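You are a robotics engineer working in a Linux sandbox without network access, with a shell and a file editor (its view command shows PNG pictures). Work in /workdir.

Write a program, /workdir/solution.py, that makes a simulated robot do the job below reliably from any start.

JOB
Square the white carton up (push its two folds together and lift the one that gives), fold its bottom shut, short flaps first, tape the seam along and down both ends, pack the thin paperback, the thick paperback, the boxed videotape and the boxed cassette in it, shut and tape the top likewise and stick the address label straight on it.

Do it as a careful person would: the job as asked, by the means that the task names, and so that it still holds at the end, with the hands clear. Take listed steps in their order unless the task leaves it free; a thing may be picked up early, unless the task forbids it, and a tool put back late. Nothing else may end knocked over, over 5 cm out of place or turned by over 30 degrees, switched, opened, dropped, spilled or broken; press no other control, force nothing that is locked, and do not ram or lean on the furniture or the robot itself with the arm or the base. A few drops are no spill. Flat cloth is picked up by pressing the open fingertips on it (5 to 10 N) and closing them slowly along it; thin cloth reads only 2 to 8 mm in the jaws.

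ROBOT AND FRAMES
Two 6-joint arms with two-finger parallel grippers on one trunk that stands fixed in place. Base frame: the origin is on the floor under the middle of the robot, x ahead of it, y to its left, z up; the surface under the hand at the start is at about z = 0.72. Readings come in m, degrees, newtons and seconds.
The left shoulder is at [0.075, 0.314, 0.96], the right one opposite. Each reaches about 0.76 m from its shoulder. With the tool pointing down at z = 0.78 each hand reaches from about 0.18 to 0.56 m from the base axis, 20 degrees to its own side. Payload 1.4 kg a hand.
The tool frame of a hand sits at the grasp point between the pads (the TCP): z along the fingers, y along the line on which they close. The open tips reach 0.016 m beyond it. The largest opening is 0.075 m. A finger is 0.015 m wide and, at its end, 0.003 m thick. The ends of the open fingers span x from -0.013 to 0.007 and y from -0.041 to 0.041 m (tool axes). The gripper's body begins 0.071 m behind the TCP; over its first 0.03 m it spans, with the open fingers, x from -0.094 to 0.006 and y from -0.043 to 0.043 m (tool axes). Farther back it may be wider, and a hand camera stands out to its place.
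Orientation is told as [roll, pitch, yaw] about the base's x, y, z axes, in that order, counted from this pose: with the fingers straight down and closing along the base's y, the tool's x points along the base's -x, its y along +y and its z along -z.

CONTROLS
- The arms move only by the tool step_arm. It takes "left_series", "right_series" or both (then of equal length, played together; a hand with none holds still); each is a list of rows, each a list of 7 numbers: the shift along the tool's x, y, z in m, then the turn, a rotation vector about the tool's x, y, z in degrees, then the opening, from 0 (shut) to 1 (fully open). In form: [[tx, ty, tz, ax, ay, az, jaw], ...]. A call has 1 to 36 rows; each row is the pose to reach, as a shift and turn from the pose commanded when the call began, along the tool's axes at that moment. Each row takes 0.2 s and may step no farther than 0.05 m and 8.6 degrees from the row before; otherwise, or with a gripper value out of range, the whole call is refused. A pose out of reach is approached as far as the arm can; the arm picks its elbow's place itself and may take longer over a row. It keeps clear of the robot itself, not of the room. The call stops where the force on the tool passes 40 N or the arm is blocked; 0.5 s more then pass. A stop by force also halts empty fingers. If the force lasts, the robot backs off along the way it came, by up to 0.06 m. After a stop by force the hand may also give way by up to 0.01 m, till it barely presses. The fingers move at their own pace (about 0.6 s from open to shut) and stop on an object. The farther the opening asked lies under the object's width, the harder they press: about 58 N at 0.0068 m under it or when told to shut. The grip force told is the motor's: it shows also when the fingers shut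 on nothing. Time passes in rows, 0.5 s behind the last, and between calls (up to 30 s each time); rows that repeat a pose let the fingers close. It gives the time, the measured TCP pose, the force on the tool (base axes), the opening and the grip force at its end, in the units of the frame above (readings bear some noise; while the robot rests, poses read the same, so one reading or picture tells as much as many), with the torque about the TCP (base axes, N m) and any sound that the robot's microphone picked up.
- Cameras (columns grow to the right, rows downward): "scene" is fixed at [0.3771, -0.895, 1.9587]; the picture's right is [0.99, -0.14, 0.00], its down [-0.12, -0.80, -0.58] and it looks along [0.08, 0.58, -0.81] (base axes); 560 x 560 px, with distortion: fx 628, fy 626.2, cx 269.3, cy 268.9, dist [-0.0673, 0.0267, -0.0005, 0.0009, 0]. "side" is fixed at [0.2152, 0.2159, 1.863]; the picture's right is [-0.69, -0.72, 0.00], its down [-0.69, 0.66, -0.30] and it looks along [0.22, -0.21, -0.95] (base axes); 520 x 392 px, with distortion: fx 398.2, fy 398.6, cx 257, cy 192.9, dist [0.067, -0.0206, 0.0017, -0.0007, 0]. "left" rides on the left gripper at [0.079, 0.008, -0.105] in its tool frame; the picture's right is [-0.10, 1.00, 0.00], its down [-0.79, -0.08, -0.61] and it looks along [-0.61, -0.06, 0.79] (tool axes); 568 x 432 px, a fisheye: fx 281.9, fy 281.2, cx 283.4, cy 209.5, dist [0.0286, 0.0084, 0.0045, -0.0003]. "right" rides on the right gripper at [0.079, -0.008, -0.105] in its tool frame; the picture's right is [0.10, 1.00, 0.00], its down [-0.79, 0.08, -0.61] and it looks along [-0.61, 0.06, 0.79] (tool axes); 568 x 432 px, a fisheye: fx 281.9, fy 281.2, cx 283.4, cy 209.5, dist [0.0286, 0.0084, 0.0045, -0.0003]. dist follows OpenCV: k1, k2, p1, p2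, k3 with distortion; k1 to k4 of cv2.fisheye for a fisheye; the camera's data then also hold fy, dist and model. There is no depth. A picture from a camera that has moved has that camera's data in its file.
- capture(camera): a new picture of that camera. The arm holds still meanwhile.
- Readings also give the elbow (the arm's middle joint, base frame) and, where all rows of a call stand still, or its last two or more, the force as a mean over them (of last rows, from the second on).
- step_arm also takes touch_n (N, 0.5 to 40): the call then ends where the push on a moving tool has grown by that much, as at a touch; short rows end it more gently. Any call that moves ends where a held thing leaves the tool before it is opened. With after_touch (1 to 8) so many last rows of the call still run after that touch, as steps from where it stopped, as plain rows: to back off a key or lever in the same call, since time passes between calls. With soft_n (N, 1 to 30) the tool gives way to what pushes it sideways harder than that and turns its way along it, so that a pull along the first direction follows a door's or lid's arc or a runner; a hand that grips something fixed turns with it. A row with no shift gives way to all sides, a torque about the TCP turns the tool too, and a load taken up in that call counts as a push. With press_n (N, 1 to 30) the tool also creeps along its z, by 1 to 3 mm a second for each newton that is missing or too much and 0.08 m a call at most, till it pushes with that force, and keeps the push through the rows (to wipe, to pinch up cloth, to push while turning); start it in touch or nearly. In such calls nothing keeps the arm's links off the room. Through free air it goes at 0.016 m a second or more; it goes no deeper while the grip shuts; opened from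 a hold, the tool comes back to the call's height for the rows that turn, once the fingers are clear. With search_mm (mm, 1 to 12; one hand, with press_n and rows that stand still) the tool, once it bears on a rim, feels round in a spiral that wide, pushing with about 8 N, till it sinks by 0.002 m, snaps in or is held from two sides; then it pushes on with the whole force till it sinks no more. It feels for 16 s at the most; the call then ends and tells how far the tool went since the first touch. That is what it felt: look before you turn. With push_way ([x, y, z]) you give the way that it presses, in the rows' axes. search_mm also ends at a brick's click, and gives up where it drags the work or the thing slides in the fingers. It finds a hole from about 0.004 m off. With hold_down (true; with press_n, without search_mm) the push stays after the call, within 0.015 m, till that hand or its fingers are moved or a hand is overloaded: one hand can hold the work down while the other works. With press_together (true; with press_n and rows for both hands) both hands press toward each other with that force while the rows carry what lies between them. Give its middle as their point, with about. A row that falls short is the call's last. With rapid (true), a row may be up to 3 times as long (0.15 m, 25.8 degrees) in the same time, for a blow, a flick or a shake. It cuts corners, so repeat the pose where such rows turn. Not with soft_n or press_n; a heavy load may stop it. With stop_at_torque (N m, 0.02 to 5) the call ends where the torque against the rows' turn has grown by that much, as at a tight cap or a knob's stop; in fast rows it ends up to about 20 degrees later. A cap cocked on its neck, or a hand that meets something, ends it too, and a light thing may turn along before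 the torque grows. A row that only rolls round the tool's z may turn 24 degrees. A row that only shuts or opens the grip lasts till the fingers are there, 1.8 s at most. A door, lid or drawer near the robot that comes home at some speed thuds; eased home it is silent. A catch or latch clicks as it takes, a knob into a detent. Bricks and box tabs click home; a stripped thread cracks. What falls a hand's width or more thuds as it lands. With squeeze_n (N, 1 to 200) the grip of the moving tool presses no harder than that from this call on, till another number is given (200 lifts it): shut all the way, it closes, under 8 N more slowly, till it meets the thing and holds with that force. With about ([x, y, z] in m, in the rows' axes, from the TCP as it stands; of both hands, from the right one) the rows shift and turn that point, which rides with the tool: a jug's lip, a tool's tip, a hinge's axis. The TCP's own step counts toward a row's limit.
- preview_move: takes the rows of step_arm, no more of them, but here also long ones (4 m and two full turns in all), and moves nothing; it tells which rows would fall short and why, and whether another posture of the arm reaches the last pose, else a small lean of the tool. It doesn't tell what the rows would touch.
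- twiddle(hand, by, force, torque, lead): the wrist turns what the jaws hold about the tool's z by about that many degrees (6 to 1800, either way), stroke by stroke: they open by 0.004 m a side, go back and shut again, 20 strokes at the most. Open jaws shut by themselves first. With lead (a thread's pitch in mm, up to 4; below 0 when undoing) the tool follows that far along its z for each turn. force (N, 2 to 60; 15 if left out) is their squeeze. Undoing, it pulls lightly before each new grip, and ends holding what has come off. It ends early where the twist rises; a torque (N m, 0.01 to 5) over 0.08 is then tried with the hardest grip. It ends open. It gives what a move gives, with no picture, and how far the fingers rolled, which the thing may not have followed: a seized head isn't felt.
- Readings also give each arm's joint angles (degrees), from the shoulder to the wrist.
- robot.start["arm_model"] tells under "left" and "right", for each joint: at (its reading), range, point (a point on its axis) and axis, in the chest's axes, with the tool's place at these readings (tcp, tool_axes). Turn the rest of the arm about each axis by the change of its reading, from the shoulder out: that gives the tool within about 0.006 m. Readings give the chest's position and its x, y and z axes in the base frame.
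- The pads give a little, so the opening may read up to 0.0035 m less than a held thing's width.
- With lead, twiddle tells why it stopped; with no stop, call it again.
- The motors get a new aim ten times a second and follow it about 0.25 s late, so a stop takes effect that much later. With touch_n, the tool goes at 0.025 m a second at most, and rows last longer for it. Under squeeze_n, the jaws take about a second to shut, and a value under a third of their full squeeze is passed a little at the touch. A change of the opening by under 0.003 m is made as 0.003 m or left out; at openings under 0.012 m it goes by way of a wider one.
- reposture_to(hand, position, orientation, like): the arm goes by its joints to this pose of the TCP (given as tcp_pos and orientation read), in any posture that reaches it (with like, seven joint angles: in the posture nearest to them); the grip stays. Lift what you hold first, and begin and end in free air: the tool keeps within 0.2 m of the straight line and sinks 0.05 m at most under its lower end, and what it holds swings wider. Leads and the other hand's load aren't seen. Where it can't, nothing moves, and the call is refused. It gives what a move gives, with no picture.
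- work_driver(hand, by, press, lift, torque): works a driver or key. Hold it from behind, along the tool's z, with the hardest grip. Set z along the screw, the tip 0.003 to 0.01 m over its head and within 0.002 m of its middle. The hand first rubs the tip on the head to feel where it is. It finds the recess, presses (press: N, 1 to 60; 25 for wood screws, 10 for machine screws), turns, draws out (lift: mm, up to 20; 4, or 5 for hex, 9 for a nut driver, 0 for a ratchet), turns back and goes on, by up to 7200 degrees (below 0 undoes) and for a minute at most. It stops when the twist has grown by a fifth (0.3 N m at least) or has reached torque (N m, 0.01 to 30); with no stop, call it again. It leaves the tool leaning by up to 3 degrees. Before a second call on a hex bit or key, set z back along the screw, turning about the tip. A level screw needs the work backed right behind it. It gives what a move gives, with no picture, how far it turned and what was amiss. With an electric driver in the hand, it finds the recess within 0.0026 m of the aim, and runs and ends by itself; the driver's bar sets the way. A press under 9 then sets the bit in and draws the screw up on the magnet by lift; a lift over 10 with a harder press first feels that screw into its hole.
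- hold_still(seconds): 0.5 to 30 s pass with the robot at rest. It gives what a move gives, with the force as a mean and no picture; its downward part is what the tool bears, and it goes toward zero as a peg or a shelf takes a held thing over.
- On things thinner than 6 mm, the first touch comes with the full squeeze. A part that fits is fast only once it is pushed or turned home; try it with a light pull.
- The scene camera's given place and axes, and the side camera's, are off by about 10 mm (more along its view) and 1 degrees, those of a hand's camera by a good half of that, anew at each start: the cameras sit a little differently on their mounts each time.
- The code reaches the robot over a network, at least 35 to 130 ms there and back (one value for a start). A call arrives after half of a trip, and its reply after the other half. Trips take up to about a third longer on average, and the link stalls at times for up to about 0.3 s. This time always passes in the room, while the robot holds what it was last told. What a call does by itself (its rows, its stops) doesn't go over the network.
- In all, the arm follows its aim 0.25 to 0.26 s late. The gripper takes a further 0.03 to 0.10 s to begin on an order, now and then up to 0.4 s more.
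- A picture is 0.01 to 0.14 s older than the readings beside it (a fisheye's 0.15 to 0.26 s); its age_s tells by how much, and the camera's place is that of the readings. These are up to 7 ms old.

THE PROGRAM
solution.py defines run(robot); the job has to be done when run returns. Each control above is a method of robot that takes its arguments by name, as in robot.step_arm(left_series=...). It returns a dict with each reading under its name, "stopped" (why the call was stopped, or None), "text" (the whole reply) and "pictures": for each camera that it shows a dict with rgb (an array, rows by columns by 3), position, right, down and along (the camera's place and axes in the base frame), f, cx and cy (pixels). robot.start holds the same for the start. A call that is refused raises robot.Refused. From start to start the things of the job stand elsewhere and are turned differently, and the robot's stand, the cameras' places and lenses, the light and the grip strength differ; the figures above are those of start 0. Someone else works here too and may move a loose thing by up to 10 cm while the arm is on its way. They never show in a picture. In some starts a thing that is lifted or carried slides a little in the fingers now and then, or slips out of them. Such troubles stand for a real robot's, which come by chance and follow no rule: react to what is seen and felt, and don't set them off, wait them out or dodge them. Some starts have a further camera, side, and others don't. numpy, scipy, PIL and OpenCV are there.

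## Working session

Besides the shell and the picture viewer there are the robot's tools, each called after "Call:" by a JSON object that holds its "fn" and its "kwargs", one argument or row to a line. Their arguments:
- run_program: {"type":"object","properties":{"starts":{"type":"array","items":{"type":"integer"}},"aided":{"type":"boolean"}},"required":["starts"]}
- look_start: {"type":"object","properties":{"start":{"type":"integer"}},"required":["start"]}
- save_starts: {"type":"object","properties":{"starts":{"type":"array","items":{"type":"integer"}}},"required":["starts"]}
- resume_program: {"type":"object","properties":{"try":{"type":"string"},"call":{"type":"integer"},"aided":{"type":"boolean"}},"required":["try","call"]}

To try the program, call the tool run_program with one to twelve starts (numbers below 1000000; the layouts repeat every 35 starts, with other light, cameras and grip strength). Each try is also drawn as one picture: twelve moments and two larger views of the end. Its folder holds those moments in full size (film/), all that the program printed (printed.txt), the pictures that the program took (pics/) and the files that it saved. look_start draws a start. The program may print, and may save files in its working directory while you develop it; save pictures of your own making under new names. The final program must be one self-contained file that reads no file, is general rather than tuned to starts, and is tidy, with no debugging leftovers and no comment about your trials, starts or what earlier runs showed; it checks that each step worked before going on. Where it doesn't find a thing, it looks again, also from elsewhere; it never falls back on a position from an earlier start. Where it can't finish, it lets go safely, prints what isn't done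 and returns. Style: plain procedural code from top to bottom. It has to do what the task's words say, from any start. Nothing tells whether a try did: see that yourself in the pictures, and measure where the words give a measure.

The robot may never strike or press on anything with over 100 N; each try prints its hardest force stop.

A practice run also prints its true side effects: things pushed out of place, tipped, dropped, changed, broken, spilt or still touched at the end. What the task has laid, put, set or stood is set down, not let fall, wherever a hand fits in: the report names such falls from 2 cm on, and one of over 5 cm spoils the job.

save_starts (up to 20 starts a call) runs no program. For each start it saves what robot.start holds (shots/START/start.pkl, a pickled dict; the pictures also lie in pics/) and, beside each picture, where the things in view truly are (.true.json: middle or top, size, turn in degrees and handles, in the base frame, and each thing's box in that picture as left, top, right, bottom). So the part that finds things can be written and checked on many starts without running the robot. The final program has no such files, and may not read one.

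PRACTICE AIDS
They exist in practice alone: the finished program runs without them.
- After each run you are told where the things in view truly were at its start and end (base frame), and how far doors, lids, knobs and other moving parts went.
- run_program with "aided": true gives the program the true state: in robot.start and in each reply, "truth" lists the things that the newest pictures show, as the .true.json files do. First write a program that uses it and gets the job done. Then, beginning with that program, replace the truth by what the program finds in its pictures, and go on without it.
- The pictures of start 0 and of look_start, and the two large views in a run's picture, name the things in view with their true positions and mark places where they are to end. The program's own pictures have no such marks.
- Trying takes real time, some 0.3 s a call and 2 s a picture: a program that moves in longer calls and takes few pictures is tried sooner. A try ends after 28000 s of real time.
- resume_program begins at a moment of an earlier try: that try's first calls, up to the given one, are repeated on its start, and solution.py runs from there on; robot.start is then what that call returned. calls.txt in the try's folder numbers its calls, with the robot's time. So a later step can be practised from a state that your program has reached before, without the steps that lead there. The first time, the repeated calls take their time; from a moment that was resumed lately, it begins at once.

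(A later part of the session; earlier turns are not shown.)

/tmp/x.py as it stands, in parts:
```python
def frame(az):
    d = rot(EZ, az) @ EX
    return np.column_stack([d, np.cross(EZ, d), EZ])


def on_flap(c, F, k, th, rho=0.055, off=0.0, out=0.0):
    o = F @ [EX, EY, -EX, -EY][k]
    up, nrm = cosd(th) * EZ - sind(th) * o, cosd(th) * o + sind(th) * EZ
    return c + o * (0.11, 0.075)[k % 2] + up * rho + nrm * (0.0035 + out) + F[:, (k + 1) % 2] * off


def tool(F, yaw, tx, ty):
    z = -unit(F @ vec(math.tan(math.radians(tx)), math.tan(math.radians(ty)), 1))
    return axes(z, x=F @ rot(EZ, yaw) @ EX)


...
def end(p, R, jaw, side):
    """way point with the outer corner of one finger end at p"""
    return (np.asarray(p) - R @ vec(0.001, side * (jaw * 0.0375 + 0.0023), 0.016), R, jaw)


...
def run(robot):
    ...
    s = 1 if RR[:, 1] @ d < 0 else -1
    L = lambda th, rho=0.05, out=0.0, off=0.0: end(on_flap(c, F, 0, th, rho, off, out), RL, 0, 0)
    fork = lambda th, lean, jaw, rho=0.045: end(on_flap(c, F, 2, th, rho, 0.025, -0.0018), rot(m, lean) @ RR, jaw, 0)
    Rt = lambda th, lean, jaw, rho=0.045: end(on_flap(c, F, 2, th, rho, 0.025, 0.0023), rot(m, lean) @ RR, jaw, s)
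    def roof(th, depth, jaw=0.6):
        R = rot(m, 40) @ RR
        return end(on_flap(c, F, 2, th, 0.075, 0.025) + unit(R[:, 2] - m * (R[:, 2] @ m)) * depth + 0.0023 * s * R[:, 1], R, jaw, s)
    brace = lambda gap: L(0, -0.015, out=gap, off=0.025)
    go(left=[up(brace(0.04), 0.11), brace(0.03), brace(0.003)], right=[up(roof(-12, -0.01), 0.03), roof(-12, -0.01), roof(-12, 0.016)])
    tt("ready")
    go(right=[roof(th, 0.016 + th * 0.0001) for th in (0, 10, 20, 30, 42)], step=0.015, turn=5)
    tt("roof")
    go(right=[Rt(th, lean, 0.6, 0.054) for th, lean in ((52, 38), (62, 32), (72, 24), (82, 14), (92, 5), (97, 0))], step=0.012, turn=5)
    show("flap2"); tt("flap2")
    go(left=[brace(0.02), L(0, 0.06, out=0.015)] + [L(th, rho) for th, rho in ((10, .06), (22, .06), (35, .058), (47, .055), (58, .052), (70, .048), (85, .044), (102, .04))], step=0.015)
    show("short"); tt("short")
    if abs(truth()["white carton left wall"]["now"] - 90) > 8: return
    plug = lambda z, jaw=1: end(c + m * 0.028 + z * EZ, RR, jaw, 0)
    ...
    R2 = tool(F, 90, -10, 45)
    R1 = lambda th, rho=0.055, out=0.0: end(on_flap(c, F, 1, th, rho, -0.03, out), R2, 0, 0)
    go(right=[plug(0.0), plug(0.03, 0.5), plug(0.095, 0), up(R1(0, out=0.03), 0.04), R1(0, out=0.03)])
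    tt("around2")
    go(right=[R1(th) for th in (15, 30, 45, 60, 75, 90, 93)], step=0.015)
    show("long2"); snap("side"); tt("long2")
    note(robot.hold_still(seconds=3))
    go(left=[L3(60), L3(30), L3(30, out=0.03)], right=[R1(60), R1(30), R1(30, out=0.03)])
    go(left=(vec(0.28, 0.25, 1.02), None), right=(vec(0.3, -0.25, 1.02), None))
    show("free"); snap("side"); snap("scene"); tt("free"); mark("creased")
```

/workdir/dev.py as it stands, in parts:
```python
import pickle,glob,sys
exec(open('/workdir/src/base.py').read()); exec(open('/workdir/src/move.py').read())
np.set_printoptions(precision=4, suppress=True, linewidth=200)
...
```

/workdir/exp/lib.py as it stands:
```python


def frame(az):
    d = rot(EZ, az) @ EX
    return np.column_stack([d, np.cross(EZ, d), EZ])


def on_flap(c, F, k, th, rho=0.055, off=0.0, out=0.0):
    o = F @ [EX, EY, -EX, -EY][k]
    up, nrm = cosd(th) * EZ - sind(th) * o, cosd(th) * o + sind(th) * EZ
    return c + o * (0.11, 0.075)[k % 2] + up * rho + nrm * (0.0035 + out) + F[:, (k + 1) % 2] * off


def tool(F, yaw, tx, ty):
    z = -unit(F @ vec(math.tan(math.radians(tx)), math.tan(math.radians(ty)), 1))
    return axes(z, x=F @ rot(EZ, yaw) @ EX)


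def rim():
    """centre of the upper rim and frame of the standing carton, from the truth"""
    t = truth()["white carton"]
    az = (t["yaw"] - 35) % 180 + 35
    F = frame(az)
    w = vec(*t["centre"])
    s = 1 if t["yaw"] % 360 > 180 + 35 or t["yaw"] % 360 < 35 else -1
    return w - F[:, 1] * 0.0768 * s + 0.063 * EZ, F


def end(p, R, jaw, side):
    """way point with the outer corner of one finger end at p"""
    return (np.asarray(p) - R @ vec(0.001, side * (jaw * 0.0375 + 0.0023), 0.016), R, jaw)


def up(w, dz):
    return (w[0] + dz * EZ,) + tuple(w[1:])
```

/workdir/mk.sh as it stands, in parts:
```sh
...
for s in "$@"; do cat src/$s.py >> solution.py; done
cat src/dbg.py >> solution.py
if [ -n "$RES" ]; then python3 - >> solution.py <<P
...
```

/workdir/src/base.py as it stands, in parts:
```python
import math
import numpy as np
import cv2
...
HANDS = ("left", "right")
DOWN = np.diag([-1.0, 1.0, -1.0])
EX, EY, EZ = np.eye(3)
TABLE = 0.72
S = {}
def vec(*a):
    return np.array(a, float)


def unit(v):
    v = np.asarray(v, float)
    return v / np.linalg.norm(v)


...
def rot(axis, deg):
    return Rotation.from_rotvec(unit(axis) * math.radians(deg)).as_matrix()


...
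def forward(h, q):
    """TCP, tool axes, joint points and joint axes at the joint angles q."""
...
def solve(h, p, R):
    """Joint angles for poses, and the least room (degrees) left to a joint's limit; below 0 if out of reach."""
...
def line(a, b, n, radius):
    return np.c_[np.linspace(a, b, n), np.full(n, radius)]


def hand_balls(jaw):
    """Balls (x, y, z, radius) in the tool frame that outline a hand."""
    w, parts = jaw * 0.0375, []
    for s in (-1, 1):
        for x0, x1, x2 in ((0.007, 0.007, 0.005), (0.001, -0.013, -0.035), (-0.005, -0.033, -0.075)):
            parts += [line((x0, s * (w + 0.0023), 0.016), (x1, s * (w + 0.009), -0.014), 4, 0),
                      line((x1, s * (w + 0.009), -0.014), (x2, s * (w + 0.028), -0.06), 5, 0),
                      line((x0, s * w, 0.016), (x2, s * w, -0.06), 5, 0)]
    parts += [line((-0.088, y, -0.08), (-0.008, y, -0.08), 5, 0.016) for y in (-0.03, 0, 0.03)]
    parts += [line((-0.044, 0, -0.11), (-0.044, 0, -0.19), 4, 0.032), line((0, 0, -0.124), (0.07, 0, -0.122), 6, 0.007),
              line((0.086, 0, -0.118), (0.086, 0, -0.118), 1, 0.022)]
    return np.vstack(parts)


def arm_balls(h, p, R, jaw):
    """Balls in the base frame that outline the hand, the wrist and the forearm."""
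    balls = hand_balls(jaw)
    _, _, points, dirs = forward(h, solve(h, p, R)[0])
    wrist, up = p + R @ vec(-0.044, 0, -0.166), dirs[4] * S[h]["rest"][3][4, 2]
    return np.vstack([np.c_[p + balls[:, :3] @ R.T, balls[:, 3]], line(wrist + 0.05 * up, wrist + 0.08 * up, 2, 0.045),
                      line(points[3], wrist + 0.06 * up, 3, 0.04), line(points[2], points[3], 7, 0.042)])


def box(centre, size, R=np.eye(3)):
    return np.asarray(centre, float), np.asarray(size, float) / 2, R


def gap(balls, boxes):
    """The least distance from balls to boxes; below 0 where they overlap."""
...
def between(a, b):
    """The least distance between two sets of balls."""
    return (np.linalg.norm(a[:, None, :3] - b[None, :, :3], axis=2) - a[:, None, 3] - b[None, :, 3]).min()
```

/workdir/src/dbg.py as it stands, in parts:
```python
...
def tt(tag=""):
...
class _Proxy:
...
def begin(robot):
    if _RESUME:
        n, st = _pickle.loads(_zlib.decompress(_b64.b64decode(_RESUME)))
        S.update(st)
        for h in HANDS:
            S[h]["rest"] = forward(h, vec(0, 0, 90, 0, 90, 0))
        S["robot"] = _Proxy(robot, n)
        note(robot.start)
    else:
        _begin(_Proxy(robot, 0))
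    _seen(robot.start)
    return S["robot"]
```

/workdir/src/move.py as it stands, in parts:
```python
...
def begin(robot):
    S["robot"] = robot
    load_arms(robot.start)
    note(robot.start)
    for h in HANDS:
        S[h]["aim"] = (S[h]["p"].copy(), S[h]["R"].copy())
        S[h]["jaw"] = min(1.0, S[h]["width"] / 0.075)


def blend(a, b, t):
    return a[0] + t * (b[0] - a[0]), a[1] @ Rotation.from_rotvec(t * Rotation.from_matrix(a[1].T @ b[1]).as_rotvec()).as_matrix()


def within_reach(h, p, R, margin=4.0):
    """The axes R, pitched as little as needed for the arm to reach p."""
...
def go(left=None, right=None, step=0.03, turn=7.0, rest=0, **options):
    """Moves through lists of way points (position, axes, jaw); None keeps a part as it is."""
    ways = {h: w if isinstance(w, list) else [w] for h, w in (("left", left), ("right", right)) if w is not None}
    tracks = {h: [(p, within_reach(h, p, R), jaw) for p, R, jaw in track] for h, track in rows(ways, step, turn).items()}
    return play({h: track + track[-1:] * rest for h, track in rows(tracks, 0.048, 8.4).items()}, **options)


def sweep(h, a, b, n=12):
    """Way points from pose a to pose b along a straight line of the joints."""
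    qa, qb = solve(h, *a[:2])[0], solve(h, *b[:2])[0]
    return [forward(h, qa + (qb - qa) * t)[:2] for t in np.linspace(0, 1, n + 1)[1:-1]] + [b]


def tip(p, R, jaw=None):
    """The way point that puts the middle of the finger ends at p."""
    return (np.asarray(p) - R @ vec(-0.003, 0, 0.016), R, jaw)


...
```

```bash
cd /workdir; python3 - <<'E'
s=open('src/base.py').read()
a=s.index('def arm_balls('); b=s.index('def box(')
s=s[:a]+'''def arm_balls(h, p, R, jaw, q=None):
    """Balls in the base frame that outline the hand, what it holds, the wrist and the forearm."""
    balls = np.vstack([hand_balls(round(jaw, 1))] + S[h].get("load", []))
    _, _, points, dirs = forward(h, solve(h, p, R)[0] if q is None else q)
    wrist, up = p + R @ vec(-0.044, 0, -0.166), dirs[4] * S[h]["rest"][3][4, 2]
    return np.vstack([np.c_[p + balls[:, :3] @ R.T, balls[:, 3]], line(wrist + 0.05 * up, wrist + 0.08 * up, 2, 0.045),
                      line(points[3], wrist + 0.06 * up, 3, 0.04), line(points[2], points[3], 7, 0.042)])


'''+s[b:]
s=s.replace('def hand_balls(jaw):','@functools.lru_cache(None)\ndef hand_balls(jaw):').replace('import math\n','import functools\nimport math\n')
open('src/base.py','w').write(s)
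s=open('src/move.py').read()
a=s.index('def sweep('); b=s.index('def tip(')
s=s[:a]+'''def other(h):
    return HANDS[1 - HANDS.index(h)]


def obstacles():
    return [b for boxes in S["room"].values() for b in boxes]


def route(h, goal, margin=0.025):
    """Way points to a pose along straight lines of the joints, with a detour where something is in the way."""
    jaw, boxes = max(S[h]["jaw"], goal[2]), obstacles()
    fellow = arm_balls(other(h), *S[other(h)]["aim"], S[other(h)]["jaw"])[::2]

    def clearance(q):
        balls = arm_balls(h, *forward(h, q)[:2], jaw, q)
        return min(gap(balls, boxes), between(balls[::2], fellow) - 0.02)

    def joints(p, R, up=0.0, back=0.0):
        p = p + up * EZ + back * unit((S[h]["point"][0] - p) * vec(1, 1, 0))
        low, high = S[h]["range"].T
        return np.clip(solve(h, p, within_reach(h, p, R, 8))[0], low + 5, high - 5)

    a, b = S[h]["aim"], (goal[0], within_reach(h, *goal[:2]))
    qa, qb = solve(h, *a)[0], solve(h, *b)[0]
    ca, cb = min(margin, clearance(qa)), min(margin, clearance(qb))
    detours = [[]]
    for up, back in ((0.04, 0), (0.08, 0), (0.08, 0.06), (0.13, 0.03), (0.13, 0.1), (0.2, 0.06), (0.2, 0.14), (0.27, 0.1)):
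        ua, ub = joints(*a, up, back * 0.5), joints(*b, up, back * 0.5)
        detours += [[ub], [ua], [ua, ub], [ua, joints(*blend(a, b, 0.5), up * 1.3, back), ub]]
    best = (-1.0, None)
    for via in detours:
        stops = [qa] + via + [qb]
        path = np.vstack([np.linspace(p, q, 2 + int(np.abs(q - p).max() / 5))[1:] for p, q in zip(stops, stops[1:])])
        worst = 0.0
        for i in np.random.default_rng(0).permutation(len(path)):
            need = min(margin, ca + 0.0006 * np.abs(path[i] - qa).max(), cb + 0.0006 * np.abs(path[i] - qb).max())
            worst = min(worst, clearance(path[i]) - need)
            if worst < best[0]:
                break
        if worst > best[0]:
            best = (worst, path)
        if worst > -0.002:
            break
    return [forward(h, q)[:2] + (goal[2],) for q in best[1][:-1]] + [b + (goal[2],)]


def travel(h, goal, **options):
    return go(**{h: route(h, goal)}, step=0.045, turn=8.0, **options)


'''+s[b:]
s=s.replace("    S[\"robot\"] = robot\n","    S[\"robot\"] = robot\n    S[\"room\"] = {\"table\": [box((0.6, 0, TABLE - 0.05), (0.75, 2, 0.1)), box((-0.1, 0, 0.72), (0.4, 0.8, 0.4))]}\n")
open('src/move.py','w').write(s)
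s=open('src/dbg.py').read()
s=s.replace('''        S["robot"] = _Proxy(robot, n)''','''        S.setdefault("room", {"table": [box((0.6, 0, TABLE - 0.05), (0.75, 2, 0.1)), box((-0.1, 0, 0.72), (0.4, 0.8, 0.4))]})
        S["robot"] = _Proxy(robot, n)''')
open('src/dbg.py','w').write(s)
s=open('exp/e9.py').read()
s=s.replace('''    go(left=[up(brace(0.04), 0.11), brace(0.03), brace(0.003)], right=[up(roof(-12, -0.01), 0.03), roof(-12, -0.01), roof(-12, 0.016)])
''','''    S["room"]["carton"] = [box(c - 0.063 * EZ, (0.227, 0.157, 0.276), F)]
    travel("left", brace(0.04)); travel("right", roof(-12, -0.03)); tt("travel")
    go(left=brace(0.003), right=roof(-12, 0.016))
''').replace('''    go(left=(vec(0.28, 0.25, 1.02), None), right=(vec(0.3, -0.25, 1.02), None))''','''    travel("left", (vec(0.28, 0.3, 1.0), DOWN, 0)); travel("right", (vec(0.3, -0.28, 0.98), DOWN, 1))''')
open('exp/e9.py','w').write(s)
E
cat exp/lib.py exp/e9.py > /tmp/x.py; RES=030:44 ./mk.sh /tmp/x.py
python3 - <<'E'
exec(open('/workdir/dev.py').read()); exec(open('/workdir/exp/lib.py').read())
import time
S["room"]={"table": [box((0.6, 0, TABLE - 0.05), (0.75, 2, 0.1)), box((-0.1, 0, 0.72), (0.4, 0.8, 0.4))]}
F=frame(126); c=vec(0.448,-0.004,0.922); m=F[:,1]
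S["room"]["carton"] = [box(c - 0.063 * EZ, (0.227, 0.157, 0.276), F)]
S['left'].update(aim=(vec(0.35,0.13,0.91),tool(F,0,58,0)),jaw=0); S['right'].update(aim=(vec(0.3,-0.25,1.0),DOWN),jaw=0)
R=rot(m,40)@tool(F,90,0,24)
g=end(on_flap(c,F,2,-12,0.075,0.025)-R[:,2]*0.03,R,0.6,-1)
t=time.time(); r=route('right',g); print(time.time()-t,len(r))
for w in r[::2]: print(w[0],round(gap(arm_balls('right',*w),obstacles()),3))
E
```

```text
0.02046656608581543 11
[ 0.3258 -0.2431  1.0012] 0.097
[ 0.3764 -0.2178  1.0086] 0.065
[ 0.4203 -0.1778  1.022 ] 0.03
[ 0.4521 -0.1256  1.0405] 0.015
[ 0.4626 -0.0957  1.0379] 0.012
[ 0.462  -0.0961  1.0112] -0.015
```

```bash
cd /workdir && ls && wc -l src/*.py exp/*.py && cat mk.sh lg.sh last.sh txt.sh
```

```text
dev.py
exp
last.sh
lg.sh
mk.sh
mont.py
pics
runs
shots
solution.py
src
start0
summ.py
txt.sh
v
  162 src/base.py
   57 src/cam.py
  100 src/dbg.py
  153 src/move.py
   39 exp/e1.py
   15 exp/e10.py
   48 exp/e2.py
   11 exp/e3.py
    9 exp/e4.py
   62 exp/e5.py
   10 exp/e6.py
   31 exp/e7.py
   29 exp/e8.py
   44 exp/e9.py
   35 exp/lib.py
  805 total
#!/bin/bash
# usage: [RES=run:call] mk.sh exp/file.py [more src names]
f=$1; shift
cat src/base.py src/move.py > solution.py
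for s in "$@"; do cat src/$s.py >> solution.py; done
cat src/dbg.py >> solution.py
if [ -n "$RES" ]; then python3 - >> solution.py <<P
import pickle,glob,base64,zlib
run,call="$RES".split(':')
d=glob.glob('runs/'+run+'*')[0]; best=None
with open(d+'/states.pkl','rb') as f:
    while True:
        try: n,st=pickle.load(f)
        except EOFError: break
        if n==int(call) and (best is None or True): best=(n,st)
assert best
print('_RESUME = "%s"'%base64.b64encode(zlib.compress(pickle.dumps(best))).decode())
P
fi
cat $f >> solution.py
python3 -c "import ast;ast.parse(open('solution.py').read())"
#!/bin/bash
cat $(ls -d runs/* | tail -1)/log.txt
#!/bin/bash
# montage of the last run's pictures of a camera: last.sh cam cols scale [x0 y0 x1 y1]
python3 - "$@" <<'P'
import sys,glob,cv2
from mont import mont
import os
d=os.environ.get('RUN') or sorted(glob.glob('runs/*'))[-1]
cam,cols,sc=sys.argv[1],int(sys.argv[2]),float(sys.argv[3])
f=sorted(glob.glob(d+f'/pics/*_{cam}.png'))[1:]
sel=os.environ.get('SEL')
if sel: f=eval('f['+sel+']') if ':' in sel else [f[int(i)] for i in sel.split(',')]
ims=[cv2.imread(x) for x in f]
if len(sys.argv)>4:
    x0,y0,x1,y1=map(int,sys.argv[4:8]); ims=[i[y0:y1,x0:x1] for i in ims]
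mont(ims,'v/a.png',cols,sc,[x.split('/')[-1][:-4] for x in f]); print(d,len(f))
P
#!/bin/bash
# txt.sh call... : the unusual lines of these replies in the last run
python3 - "$@" <<'P'
import pickle,glob,sys,os
d=os.environ.get('RUN') or sorted(glob.glob('runs/*'))[-1]; seen=set()
with open(d+'/states.pkl','rb') as f:
    while True:
        try: n,st=pickle.load(f)
        except EOFError: break
        if str(n) in sys.argv[1:] and n not in seen:
            seen.add(n)
            for l in st['last']['text'].split('\n'):
                if not any(k in l[:24] for k in ('_tcp','_orien','_wrist','_width','_grasp','_joint','_elbow','chest','joints allow','time:','truth')): print(n,l[:400])
P
```

```bash
cd /workdir && cat src/base.py src/move.py
```

```text
import functools
import math
import numpy as np
import cv2
from scipy.spatial.transform import Rotation, Slerp
from scipy.optimize import least_squares

HANDS = ("left", "right")
DOWN = np.diag([-1.0, 1.0, -1.0])
EX, EY, EZ = np.eye(3)
TABLE = 0.72
S = {}


def vec(*a):
    return np.array(a, float)


def unit(v):
    v = np.asarray(v, float)
    return v / np.linalg.norm(v)


def sind(a):
    return math.sin(math.radians(a))


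def cosd(a):
    return math.cos(math.radians(a))


def rot(axis, deg):
    return Rotation.from_rotvec(unit(axis) * math.radians(deg)).as_matrix()


def rotvec(R):
    return np.degrees(Rotation.from_matrix(R).as_rotvec())


def from_rpy(rpy):
    return Rotation.from_euler("xyz", rpy, degrees=True).as_matrix() @ DOWN


def to_rpy(R):
    return Rotation.from_matrix(R @ DOWN).as_euler("xyz", degrees=True)


def axes(z, x=None, y=None):
    """Tool axes from the fingers' direction and a wish for the tool's x or y."""
    z = unit(z)
    if x is not None:
        y = unit(np.cross(z, x))
    else:
        y = unit(np.asarray(y, float) - z * np.dot(y, z))
    return np.column_stack([np.cross(y, z), y, z])


# ---------------------------------------------------------------- arm model

JOINTS = [0, 1, 3, 4, 5, 6]


def load_arms(start):
    chest = np.array(start["chest position"])
    A = np.array(start["chest axes"]).T
    for h in HANDS:
        m = start["arm_model"][h]
        U, _, V = np.linalg.svd(A @ np.array(m["tool_axes"]).T)
        S[h] = dict(at=np.array(m["at"])[JOINTS], range=np.array(m["range"])[JOINTS],
                    point=chest + np.array(m["point"])[JOINTS] @ A.T,
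                    axis=np.array([unit(A @ m["axis"][j]) for j in JOINTS]),
                    tcp=chest + A @ m["tcp"], tool=U @ V)
        S[h]["rest"] = forward(h, vec(0, 0, 90, 0, 90, 0))


def forward(h, q):
    """TCP, tool axes, joint points and joint axes at the joint angles q."""
    m = S[h]
    R, t = np.eye(3), np.zeros(3)
    points, dirs = [], []
    for a, c, d in zip(m["axis"], m["point"], np.radians(q - m["at"])):
        points.append(R @ c + t)
        dirs.append(R @ a)
        J = cv2.Rodrigues(a * d)[0]
        t = t + R @ (c - J @ c)
        R = R @ J
    return R @ m["tcp"] + t, R @ m["tool"], np.array(points), np.array(dirs)


def solve(h, p, R):
    """Joint angles for poses, and the least room (degrees) left to a joint's limit; below 0 if out of reach."""
    m = S[h]
    tcp, R0, pts, dirs = m["rest"]
    side = dirs[0, 2]
    wrist = vec(pts[4, 0], pts[4, 1], pts[5, 2])
    W = np.asarray(p) + R @ (R0.T @ (wrist - tcp)) - pts[0]
    psi = np.arctan2(W[..., 1], W[..., 0])
    M = R @ R0.T
    c, s = np.cos(psi)[..., None], np.sin(psi)[..., None]
    r0, r1, r2 = c * M[..., 0, :] + s * M[..., 1, :], c * M[..., 1, :] - s * M[..., 0, :], M[..., 2, :]
    pitch, yaw, roll = np.arctan2(-r2[..., 0], r0[..., 0]), np.arcsin(np.clip(r1[..., 0], -1, 1)), np.arctan2(-r1[..., 2], r1[..., 1])
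    link = wrist[0] - pts[3, 0]
    x = np.hypot(W[..., 0], W[..., 1]) - link * np.cos(pitch) - (pts[1, 0] - pts[0, 0])
    z = W[..., 2] + link * np.sin(pitch) - (pts[1, 2] - pts[0, 2])
    upper, fore = pts[2, 2] - pts[1, 2], (pts[3] - pts[2])[[0, 2]]
    lower, reach = np.linalg.norm(fore), np.hypot(x, z)
    cos = (reach ** 2 - upper ** 2 - lower ** 2) / (2 * upper * lower)
    bend = np.arccos(np.clip(cos, -1, 1))
    q2 = np.arctan2(x, z) - np.arctan2(lower * np.sin(bend), upper + lower * np.cos(bend))
    q3 = bend + math.atan2(fore[1], fore[0])
    q = np.degrees(np.stack([side * psi, q2, q3, pitch - q2 - q3 + math.pi / 2, math.pi / 2 - side * yaw, side * roll], -1))
    lo, hi = m["range"].T
    room = np.minimum(np.minimum(q - lo, hi - q).min(-1), np.degrees(bend) - 20)
    return q, np.where(cos > 1, -20 - 100 * (cos - 1), room)


# ---------------------------------------------------------------- room for a hand

def line(a, b, n, radius):
    return np.c_[np.linspace(a, b, n), np.full(n, radius)]


@functools.lru_cache(None)
def hand_balls(jaw):
    """Balls (x, y, z, radius) in the tool frame that outline a hand."""
    w, parts = jaw * 0.0375, []
    for s in (-1, 1):
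        for x0, x1, x2 in ((0.007, 0.007, 0.005), (0.001, -0.013, -0.035), (-0.005, -0.033, -0.075)):
            parts += [line((x0, s * (w + 0.0023), 0.016), (x1, s * (w + 0.009), -0.014), 4, 0),
                      line((x1, s * (w + 0.009), -0.014), (x2, s * (w + 0.028), -0.06), 5, 0),
                      line((x0, s * w, 0.016), (x2, s * w, -0.06), 5, 0)]
    parts += [line((-0.088, y, -0.08), (-0.008, y, -0.08), 5, 0.016) for y in (-0.03, 0, 0.03)]
    parts += [line((-0.044, 0, -0.11), (-0.044, 0, -0.19), 4, 0.032), line((0, 0, -0.124), (0.07, 0, -0.122), 6, 0.007),
              line((0.086, 0, -0.118), (0.086, 0, -0.118), 1, 0.022)]
    return np.vstack(parts)


def arm_balls(h, p, R, jaw, q=None):
    """Balls in the base frame that outline the hand, what it holds, the wrist and the forearm."""
    balls = np.vstack([hand_balls(round(jaw, 1))] + S[h].get("load", []))
    _, _, points, dirs = forward(h, solve(h, p, R)[0] if q is None else q)
    wrist, up = p + R @ vec(-0.044, 0, -0.166), dirs[4] * S[h]["rest"][3][4, 2]
    return np.vstack([np.c_[p + balls[:, :3] @ R.T, balls[:, 3]], line(wrist + 0.05 * up, wrist + 0.08 * up, 2, 0.045),
                      line(points[3], wrist + 0.06 * up, 3, 0.04), line(points[2], points[3], 7, 0.042)])


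def box(centre, size, R=np.eye(3)):
    return np.asarray(centre, float), np.asarray(size, float) / 2, R


def gap(balls, boxes):
    """The least distance from balls to boxes; below 0 where they overlap."""
    least = 1.0
    for centre, half, R in boxes:
        q = np.abs((balls[:, :3] - centre) @ R) - half
        least = min(least, (np.linalg.norm(np.maximum(q, 0), axis=1) + np.minimum(q.max(1), 0) - balls[:, 3]).min())
    return least


def between(a, b):
    """The least distance between two sets of balls."""
    return (np.linalg.norm(a[:, None, :3] - b[None, :, :3], axis=2) - a[:, None, 3] - b[None, :, 3]).min()


# ---------------------------------------------------------------- moving

def note(r):
    S["last"] = r
    for h in HANDS:
        if h + "_tcp_pos" in r:
            S[h]["p"] = np.array(r[h + "_tcp_pos"])
            S[h]["R"] = from_rpy(r[h + "_orientation"])
            S[h]["q"] = np.array(r[h + "_joint angles"])[JOINTS]
            S[h]["width"] = r[h + "_width"]
            S[h]["force"] = np.array(r[h + "_wrist_force"])
    return r


def begin(robot):
    S["robot"] = robot
    S["room"] = {"table": [box((0.6, 0, TABLE - 0.05), (0.75, 2, 0.1)), box((-0.1, 0, 0.72), (0.4, 0.8, 0.4))]}
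    load_arms(robot.start)
    note(robot.start)
    for h in HANDS:
        S[h]["aim"] = (S[h]["p"].copy(), S[h]["R"].copy())
        S[h]["jaw"] = min(1.0, S[h]["width"] / 0.075)


def blend(a, b, t):
    return a[0] + t * (b[0] - a[0]), a[1] @ Rotation.from_rotvec(t * Rotation.from_matrix(a[1].T @ b[1]).as_rotvec()).as_matrix()


def within_reach(h, p, R, margin=4.0):
    """The axes R, pitched as little as needed for the arm to reach p."""
    if solve(h, p, R)[1] >= margin:
        return R
    pitches = np.array(sorted(range(-70, 71), key=abs))
    across = unit(np.cross(EZ, p - S[h]["point"][0]))
    choices = Rotation.from_rotvec(np.radians(pitches)[:, None] * across).as_matrix() @ R
    room = solve(h, p, choices)[1]
    return choices[np.argmax(np.minimum(room, margin))]


def play(tracks, **options):
    """Runs rows of absolute (position, axes, jaw) for one or both hands."""
    n = len(next(iter(tracks.values())))
    for k in range(0, n, 36):
        series = {}
        for h, track in tracks.items():
            p0, R0 = S[h]["aim"]
            series[h + "_series"] = [[float(v) for v in np.r_[R0.T @ (p - p0), rotvec(R0.T @ R), jaw]]
                                     for p, R, jaw in track[k:k + 36]]
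        r = note(S["robot"].step_arm(**series, **options))
        if not r["stopped"] and "out of reach" in r["text"]:
            r["stopped"] = "out of reach"
        for h, track in tracks.items():
            p, R, S[h]["jaw"] = track[k:k + 36][-1]
            S[h]["aim"] = (S[h]["p"].copy(), S[h]["R"].copy()) if r["stopped"] else (p, R)
        if r["stopped"]:
            break
    return r


def rows(ways, step, turn):
    """Cuts lists of way points, one list for each hand, into rows that are short enough."""
    now = {h: (*S[h]["aim"], S[h]["jaw"]) for h in ways}
    tracks = {h: [] for h in ways}
    for k in range(max(len(w) for w in ways.values())):
        to = {}
        for h, w in ways.items():
            given = (tuple(w[k]) + (None, None))[:3] if k < len(w) else (None, None, None)
            to[h] = tuple(old if new is None else new for old, new in zip(now[h], given))
        n = max(max(1, math.ceil(np.linalg.norm(to[h][0] - now[h][0]) / step - 1e-6),
                    math.ceil(np.linalg.norm(rotvec(now[h][1].T @ to[h][1])) / turn - 1e-6)) for h in ways)
        for h in ways:
            tracks[h] += [(*blend(now[h], to[h], (i + 1) / n), to[h][2]) for i in range(n)]
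        now = to
    return tracks


def go(left=None, right=None, step=0.03, turn=7.0, rest=0, **options):
    """Moves through lists of way points (position, axes, jaw); None keeps a part as it is."""
    ways = {h: w if isinstance(w, list) else [w] for h, w in (("left", left), ("right", right)) if w is not None}
    tracks = {h: [(p, within_reach(h, p, R), jaw) for p, R, jaw in track] for h, track in rows(ways, step, turn).items()}
    return play({h: track + track[-1:] * rest for h, track in rows(tracks, 0.048, 8.4).items()}, **options)


def other(h):
    return HANDS[1 - HANDS.index(h)]


def obstacles():
    return [b for boxes in S["room"].values() for b in boxes]


def route(h, goal, margin=0.025):
    """Way points to a pose along straight lines of the joints, with a detour where something is in the way."""
    jaw, boxes = max(S[h]["jaw"], goal[2]), obstacles()
    fellow = arm_balls(other(h), *S[other(h)]["aim"], S[other(h)]["jaw"])[::2]

    def clearance(q):
        balls = arm_balls(h, *forward(h, q)[:2], jaw, q)
        return min(gap(balls, boxes), between(balls[::2], fellow) - 0.02)

    def joints(p, R, up=0.0, back=0.0):
        p = p + up * EZ + back * unit((S[h]["point"][0] - p) * vec(1, 1, 0))
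        low, high = S[h]["range"].T
        return np.clip(solve(h, p, within_reach(h, p, R, 8))[0], low + 5, high - 5)

    a, b = S[h]["aim"], (goal[0], within_reach(h, *goal[:2]))
    qa, qb = solve(h, *a)[0], solve(h, *b)[0]
    ca, cb = min(margin, clearance(qa)), min(margin, clearance(qb))
    detours = [[]]
    for up, back in ((0.04, 0), (0.08, 0), (0.08, 0.06), (0.13, 0.03), (0.13, 0.1), (0.2, 0.06), (0.2, 0.14), (0.27, 0.1)):
        ua, ub = joints(*a, up, back * 0.5), joints(*b, up, back * 0.5)
        detours += [[ub], [ua], [ua, ub], [ua, joints(*blend(a, b, 0.5), up * 1.3, back), ub]]
    best = (-1.0, None)
    for via in detours:
        stops = [qa] + via + [qb]
        path = np.vstack([np.linspace(p, q, 2 + int(np.abs(q - p).max() / 5))[1:] for p, q in zip(stops, stops[1:])])
        worst = 0.0
        for i in np.random.default_rng(0).permutation(len(path)):
            need = min(margin, ca + 0.0006 * np.abs(path[i] - qa).max(), cb + 0.0006 * np.abs(path[i] - qb).max())
            worst = min(worst, clearance(path[i]) - need)
            if worst < best[0]:
                break
        if worst > best[0]:
            best = (worst, path)
        if worst > -0.002:
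            break
    return [forward(h, q)[:2] + (goal[2],) for q in best[1][:-1]] + [b + (goal[2],)]


def travel(h, goal, **options):
    return go(**{h: route(h, goal)}, step=0.045, turn=8.0, **options)


def tip(p, R, jaw=None):
    """The way point that puts the middle of the finger ends at p."""
    return (np.asarray(p) - R @ vec(-0.003, 0, 0.016), R, jaw)


STIFF = vec(250, 320, 300, 17, 14, 8)


def leaning(h, way, force, at=None):
    """The way point to command so that the hand stays at `way` while it pushes with `force` at the point `at`."""
    p, R = way[:2]
    q, _ = solve(h, p, R)
    _, _, points, dirs = forward(h, q)
    at = p + R @ vec(0, 0, 0.016) if at is None else at
    torque = np.cross(dirs, at - points) @ force
    p0, R0, _, _ = forward(h, q)
    p1, R1, _, _ = forward(h, q + np.degrees(torque / STIFF))
    return (p + p1 - p0, R1 @ R0.T @ R) + tuple(way[2:])
```

```bash
cd /workdir && cat src/cam.py src/dbg.py exp/lib.py exp/e9.py
```

```text
# ---------------------------------------------------------------- cameras

def camera(pic):
    """A picture with its lens and its place."""
    return dict(rgb=np.asarray(pic["rgb"]), at=np.array(pic["position"], float),
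                R=np.column_stack([pic["right"], pic["down"], pic["along"]]).astype(float),
                f=vec(pic["f"], pic.get("fy", pic["f"])), c=vec(pic["cx"], pic["cy"]),
                dist=np.array(pic.get("dist", [0] * 5), float), fisheye="fish" in str(pic.get("model", "")))


def project(cam, points):
    """Pixels of points in the base frame; far outside the picture for what the lens cannot see."""
    P = (np.asarray(points, float) - cam["at"]) @ cam["R"]
    side = np.maximum(np.hypot(P[..., 0], P[..., 1]), 1e-9)
    k = cam["dist"]
    if cam["fisheye"]:
        a = np.arctan2(side, P[..., 2])
        s = a * a
        xy = P[..., :2] * (a * (1 + s * (k[0] + s * (k[1] + s * (k[2] + s * k[3])))) / side)[..., None]
        seen = a < 1.15
    else:
        x, y = (P[..., i] / np.maximum(P[..., 2], 1e-6) for i in (0, 1))
        s = np.minimum(x * x + y * y, 4.0)
        g = 1 + s * (k[0] + s * (k[1] + s * k[4]))
        xy = np.stack([x * g + 2 * k[2] * x * y + k[3] * (s + 2 * x * x), y * g + k[2] * (s + 2 * y * y) + 2 * k[3] * x * y], -1)
        seen = side < 1.1 * P[..., 2]
    return np.where(seen[..., None], xy * cam["f"] + cam["c"], -1e4)


def rays(cam, pixels):
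    """Directions in the base frame of the lines of sight through pixels."""
    K = np.array([[cam["f"][0], 0, cam["c"][0]], [0, cam["f"][1], cam["c"][1]], [0, 0, 1]])
    px = np.asarray(pixels, float).reshape(-1, 1, 2)
    xy = (cv2.fisheye.undistortPoints(px, K, cam["dist"][:4]) if cam["fisheye"] else cv2.undistortPoints(px, K, cam["dist"]))[:, 0]
    d = np.c_[xy, np.ones(len(xy))] @ cam["R"].T
    return d / np.linalg.norm(d, axis=1, keepdims=True)


def on_plane(cam, pixels, z):
    d = rays(cam, pixels)
    return cam["at"] + d * ((z - cam["at"][2]) / d[:, 2])[:, None]


def sample(cam, points, image=None):
    """The picture's colours at a grid of points, and where they are in view."""
    image = cam["rgb"] if image is None else image
    px = project(cam, points).astype(np.float32)
    inside = (px[..., 0] > 0) & (px[..., 1] > 0) & (px[..., 0] < image.shape[1] - 1) & (px[..., 1] < image.shape[0] - 1)
    return cv2.remap(image, px[..., 0], px[..., 1], cv2.INTER_LINEAR), inside


def grid(origin, across, down, shape):
    """Points of a flat grid: origin + column * across + row * down."""
    rows, cols = np.mgrid[:shape[0], :shape[1]]
    return np.asarray(origin) + cols[..., None] * np.asarray(across) + rows[..., None] * np.asarray(down)


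# ---------------------------------------------------------------- debugging
import pickle as _pickle, base64 as _b64, zlib as _zlib
np.set_printoptions(precision=4, suppress=True, linewidth=200)
_shots = [0]
_RESUME = None


def log(*a):
    with open("log.txt", "a") as f:
        print(*a, file=f)


def show(tag, hands=HANDS):
    r = S["last"]
    out = f"[{tag}] t={r.get('time')} {(r.get('stopped') or '')[:70]}"
    for h in hands:
        m = S[h]
        out += f"\n   {h[0]} p={m['p']} err={np.round((m['p'] - m['aim'][0]) * 1000)} rerr={np.round(rotvec(m['R'] @ m['aim'][1].T))} F={m['force']} w={m['width']} q={np.round(m['q'])}"
    log(out)


def snap(cam, tag=""):
    return S["robot"].capture(camera=cam)


def truth():
    return S["truth"]


def tt(tag=""):
    out = f"   T {tag} t={S['last'].get('time')}:"
    parts = []
    for n, t in truth().items():
        if not t.get("fresh"):
            continue
        if n == "white carton":
            out += f" C{t['centre']} yaw {t['yaw']} tilt {t['tilt']};"
        elif "now" in t:
            w = n.split()
            parts.append(f"{w[3][0]}{w[2][0]}={t['now']:g}")
    log(out, " ".join(sorted(parts)))


class _Proxy:
    def __init__(self, robot, n):
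        self._r, self.n, self.start, self.Refused = robot, n, robot.start, robot.Refused

    def __getattr__(self, name):
        f = getattr(self._r, name)

        def call(**kw):
            _save()
            r = f(**kw)
            self.n += 1
            _seen(r)
            if name == "capture":
                _pickle.dump(dict(r=r, state={h: dict(S[h]) for h in HANDS}), open(f"cap_{self.n:04d}_{kw['camera']}.pkl", "wb"))
            elif r.get("stopped") and "as much as was asked" not in r["stopped"]:
                log("   !! call", self.n, name, r["stopped"][:150])
            if "sound" in r.get("text", "") or "heard" in r.get("text", ""):
                log("   ~~ call", self.n, [l for l in r["text"].split("\n") if "sound" in l or "heard" in l])
            return r
        return call


def _seen(r):
    for t in S.setdefault("truth", {}).values():
        t["fresh"] = False
    for t in r.get("truth") or []:
        S["truth"][t["name"]] = dict(t, fresh=True)


def _save():
    st = {k: v for k, v in S.items() if k != "robot"}
    st["last"] = {k: v for k, v in st["last"].items() if k != "pictures"}
    with open("states.pkl", "ab") as f:
        _pickle.dump((S["robot"].n, st), f)


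def mark(name):
    _save()
    log("#### mark", name, "call", S["robot"].n, "t", S["last"].get("time"))


_begin = begin
def begin(robot):
    if _RESUME:
        n, st = _pickle.loads(_zlib.decompress(_b64.b64decode(_RESUME)))
        S.update(st)
        for h in HANDS:
            S[h]["rest"] = forward(h, vec(0, 0, 90, 0, 90, 0))
        S.setdefault("room", {"table": [box((0.6, 0, TABLE - 0.05), (0.75, 2, 0.1)), box((-0.1, 0, 0.72), (0.4, 0.8, 0.4))]})
        S["robot"] = _Proxy(robot, n)
        note(robot.start)
    else:
        _begin(_Proxy(robot, 0))
    _seen(robot.start)
    return S["robot"]


def frame(az):
    d = rot(EZ, az) @ EX
    return np.column_stack([d, np.cross(EZ, d), EZ])


def on_flap(c, F, k, th, rho=0.055, off=0.0, out=0.0):
    o = F @ [EX, EY, -EX, -EY][k]
    up, nrm = cosd(th) * EZ - sind(th) * o, cosd(th) * o + sind(th) * EZ
    return c + o * (0.11, 0.075)[k % 2] + up * rho + nrm * (0.0035 + out) + F[:, (k + 1) % 2] * off


def tool(F, yaw, tx, ty):
    z = -unit(F @ vec(math.tan(math.radians(tx)), math.tan(math.radians(ty)), 1))
    return axes(z, x=F @ rot(EZ, yaw) @ EX)


def rim():
    """centre of the upper rim and frame of the standing carton, from the truth"""
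    t = truth()["white carton"]
    az = (t["yaw"] - 35) % 180 + 35
    F = frame(az)
    w = vec(*t["centre"])
    s = 1 if t["yaw"] % 360 > 180 + 35 or t["yaw"] % 360 < 35 else -1
    return w - F[:, 1] * 0.0768 * s + 0.063 * EZ, F


def end(p, R, jaw, side):
    """way point with the outer corner of one finger end at p"""
    return (np.asarray(p) - R @ vec(0.001, side * (jaw * 0.0375 + 0.0023), 0.016), R, jaw)


def up(w, dz):
    return (w[0] + dz * EZ,) + tuple(w[1:])


def run(robot):
    robot = begin(robot)
    snap("side")
    c, F = rim(); d, m = F[:, 0], F[:, 1]
    RL, RR = tool(F, 0, 58, 0), tool(F, 90, 0, 24)
    s = 1 if RR[:, 1] @ d < 0 else -1
    L = lambda th, rho=0.05, out=0.0, off=0.0: end(on_flap(c, F, 0, th, rho, off, out), RL, 0, 0)
    fork = lambda th, lean, jaw, rho=0.045: end(on_flap(c, F, 2, th, rho, 0.025, -0.0018), rot(m, lean) @ RR, jaw, 0)
    Rt = lambda th, lean, jaw, rho=0.045: end(on_flap(c, F, 2, th, rho, 0.025, 0.0023), rot(m, lean) @ RR, jaw, s)
    def roof(th, depth, jaw=0.6):
        R = rot(m, 40) @ RR
        return end(on_flap(c, F, 2, th, 0.075, 0.025) + unit(R[:, 2] - m * (R[:, 2] @ m)) * depth + 0.0023 * s * R[:, 1], R, jaw, s)
    brace = lambda gap: L(0, -0.015, out=gap, off=0.025)
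    S["room"]["carton"] = [box(c - 0.063 * EZ, (0.227, 0.157, 0.276), F)]
    travel("left", brace(0.04)); travel("right", roof(-12, -0.03)); tt("travel")
    go(left=brace(0.003), right=roof(-12, 0.016))
    tt("ready")
    go(right=[roof(th, 0.016 + th * 0.0001) for th in (0, 10, 20, 30, 42)], step=0.015, turn=5)
    tt("roof")
    go(right=[Rt(th, lean, 0.6, 0.054) for th, lean in ((52, 38), (62, 32), (72, 24), (82, 14), (92, 5), (97, 0))], step=0.012, turn=5)
    show("flap2"); tt("flap2")
    go(left=[brace(0.02), L(0, 0.06, out=0.015)] + [L(th, rho) for th, rho in ((10, .06), (22, .06), (35, .058), (47, .055), (58, .052), (70, .048), (85, .044), (102, .04))], step=0.015)
    show("short"); tt("short")
    if abs(truth()["white carton left wall"]["now"] - 90) > 8: return
    plug = lambda z, jaw=1: end(c + m * 0.028 + z * EZ, RR, jaw, 0)
    go(right=[Rt(80, 0, 0.8, 0.055), plug(0.012), plug(-0.025)], step=0.012)
    show("plug"); snap("side"); tt("plug")
    L3 = lambda th, rho=0.05, out=0.0: end(on_flap(c, F, 3, th, rho, 0.075, out), RL, 0, 0)
    go(left=[end(c + d * 0.11 + 0.03 * EZ, RL, 0, 0), end(c + d * 0.15 + 0.06 * EZ, RL, 0, 0), end(c + d * 0.15 - m * 0.1 + 0.06 * EZ, RL, 0, 0), L3(0, out=0.025)])
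    tt("around")
    go(left=[L3(th) for th in (15, 30, 45, 60, 75, 92)], step=0.015)
    show("long1"); snap("side"); tt("long1")
    R2 = tool(F, 90, -10, 45)
    R1 = lambda th, rho=0.055, out=0.0: end(on_flap(c, F, 1, th, rho, -0.03, out), R2, 0, 0)
    go(right=[plug(0.0), plug(0.03, 0.5), plug(0.095, 0), up(R1(0, out=0.03), 0.04), R1(0, out=0.03)])
    tt("around2")
    go(right=[R1(th) for th in (15, 30, 45, 60, 75, 90, 93)], step=0.015)
    show("long2"); snap("side"); tt("long2")
    note(robot.hold_still(seconds=3))
    go(left=[L3(60), L3(30), L3(30, out=0.03)], right=[R1(60), R1(30), R1(30, out=0.03)])
    travel("left", (vec(0.28, 0.3, 1.0), DOWN, 0)); travel("right", (vec(0.3, -0.28, 0.98), DOWN, 1))
    show("free"); snap("side"); snap("scene"); tt("free"); mark("creased")
```

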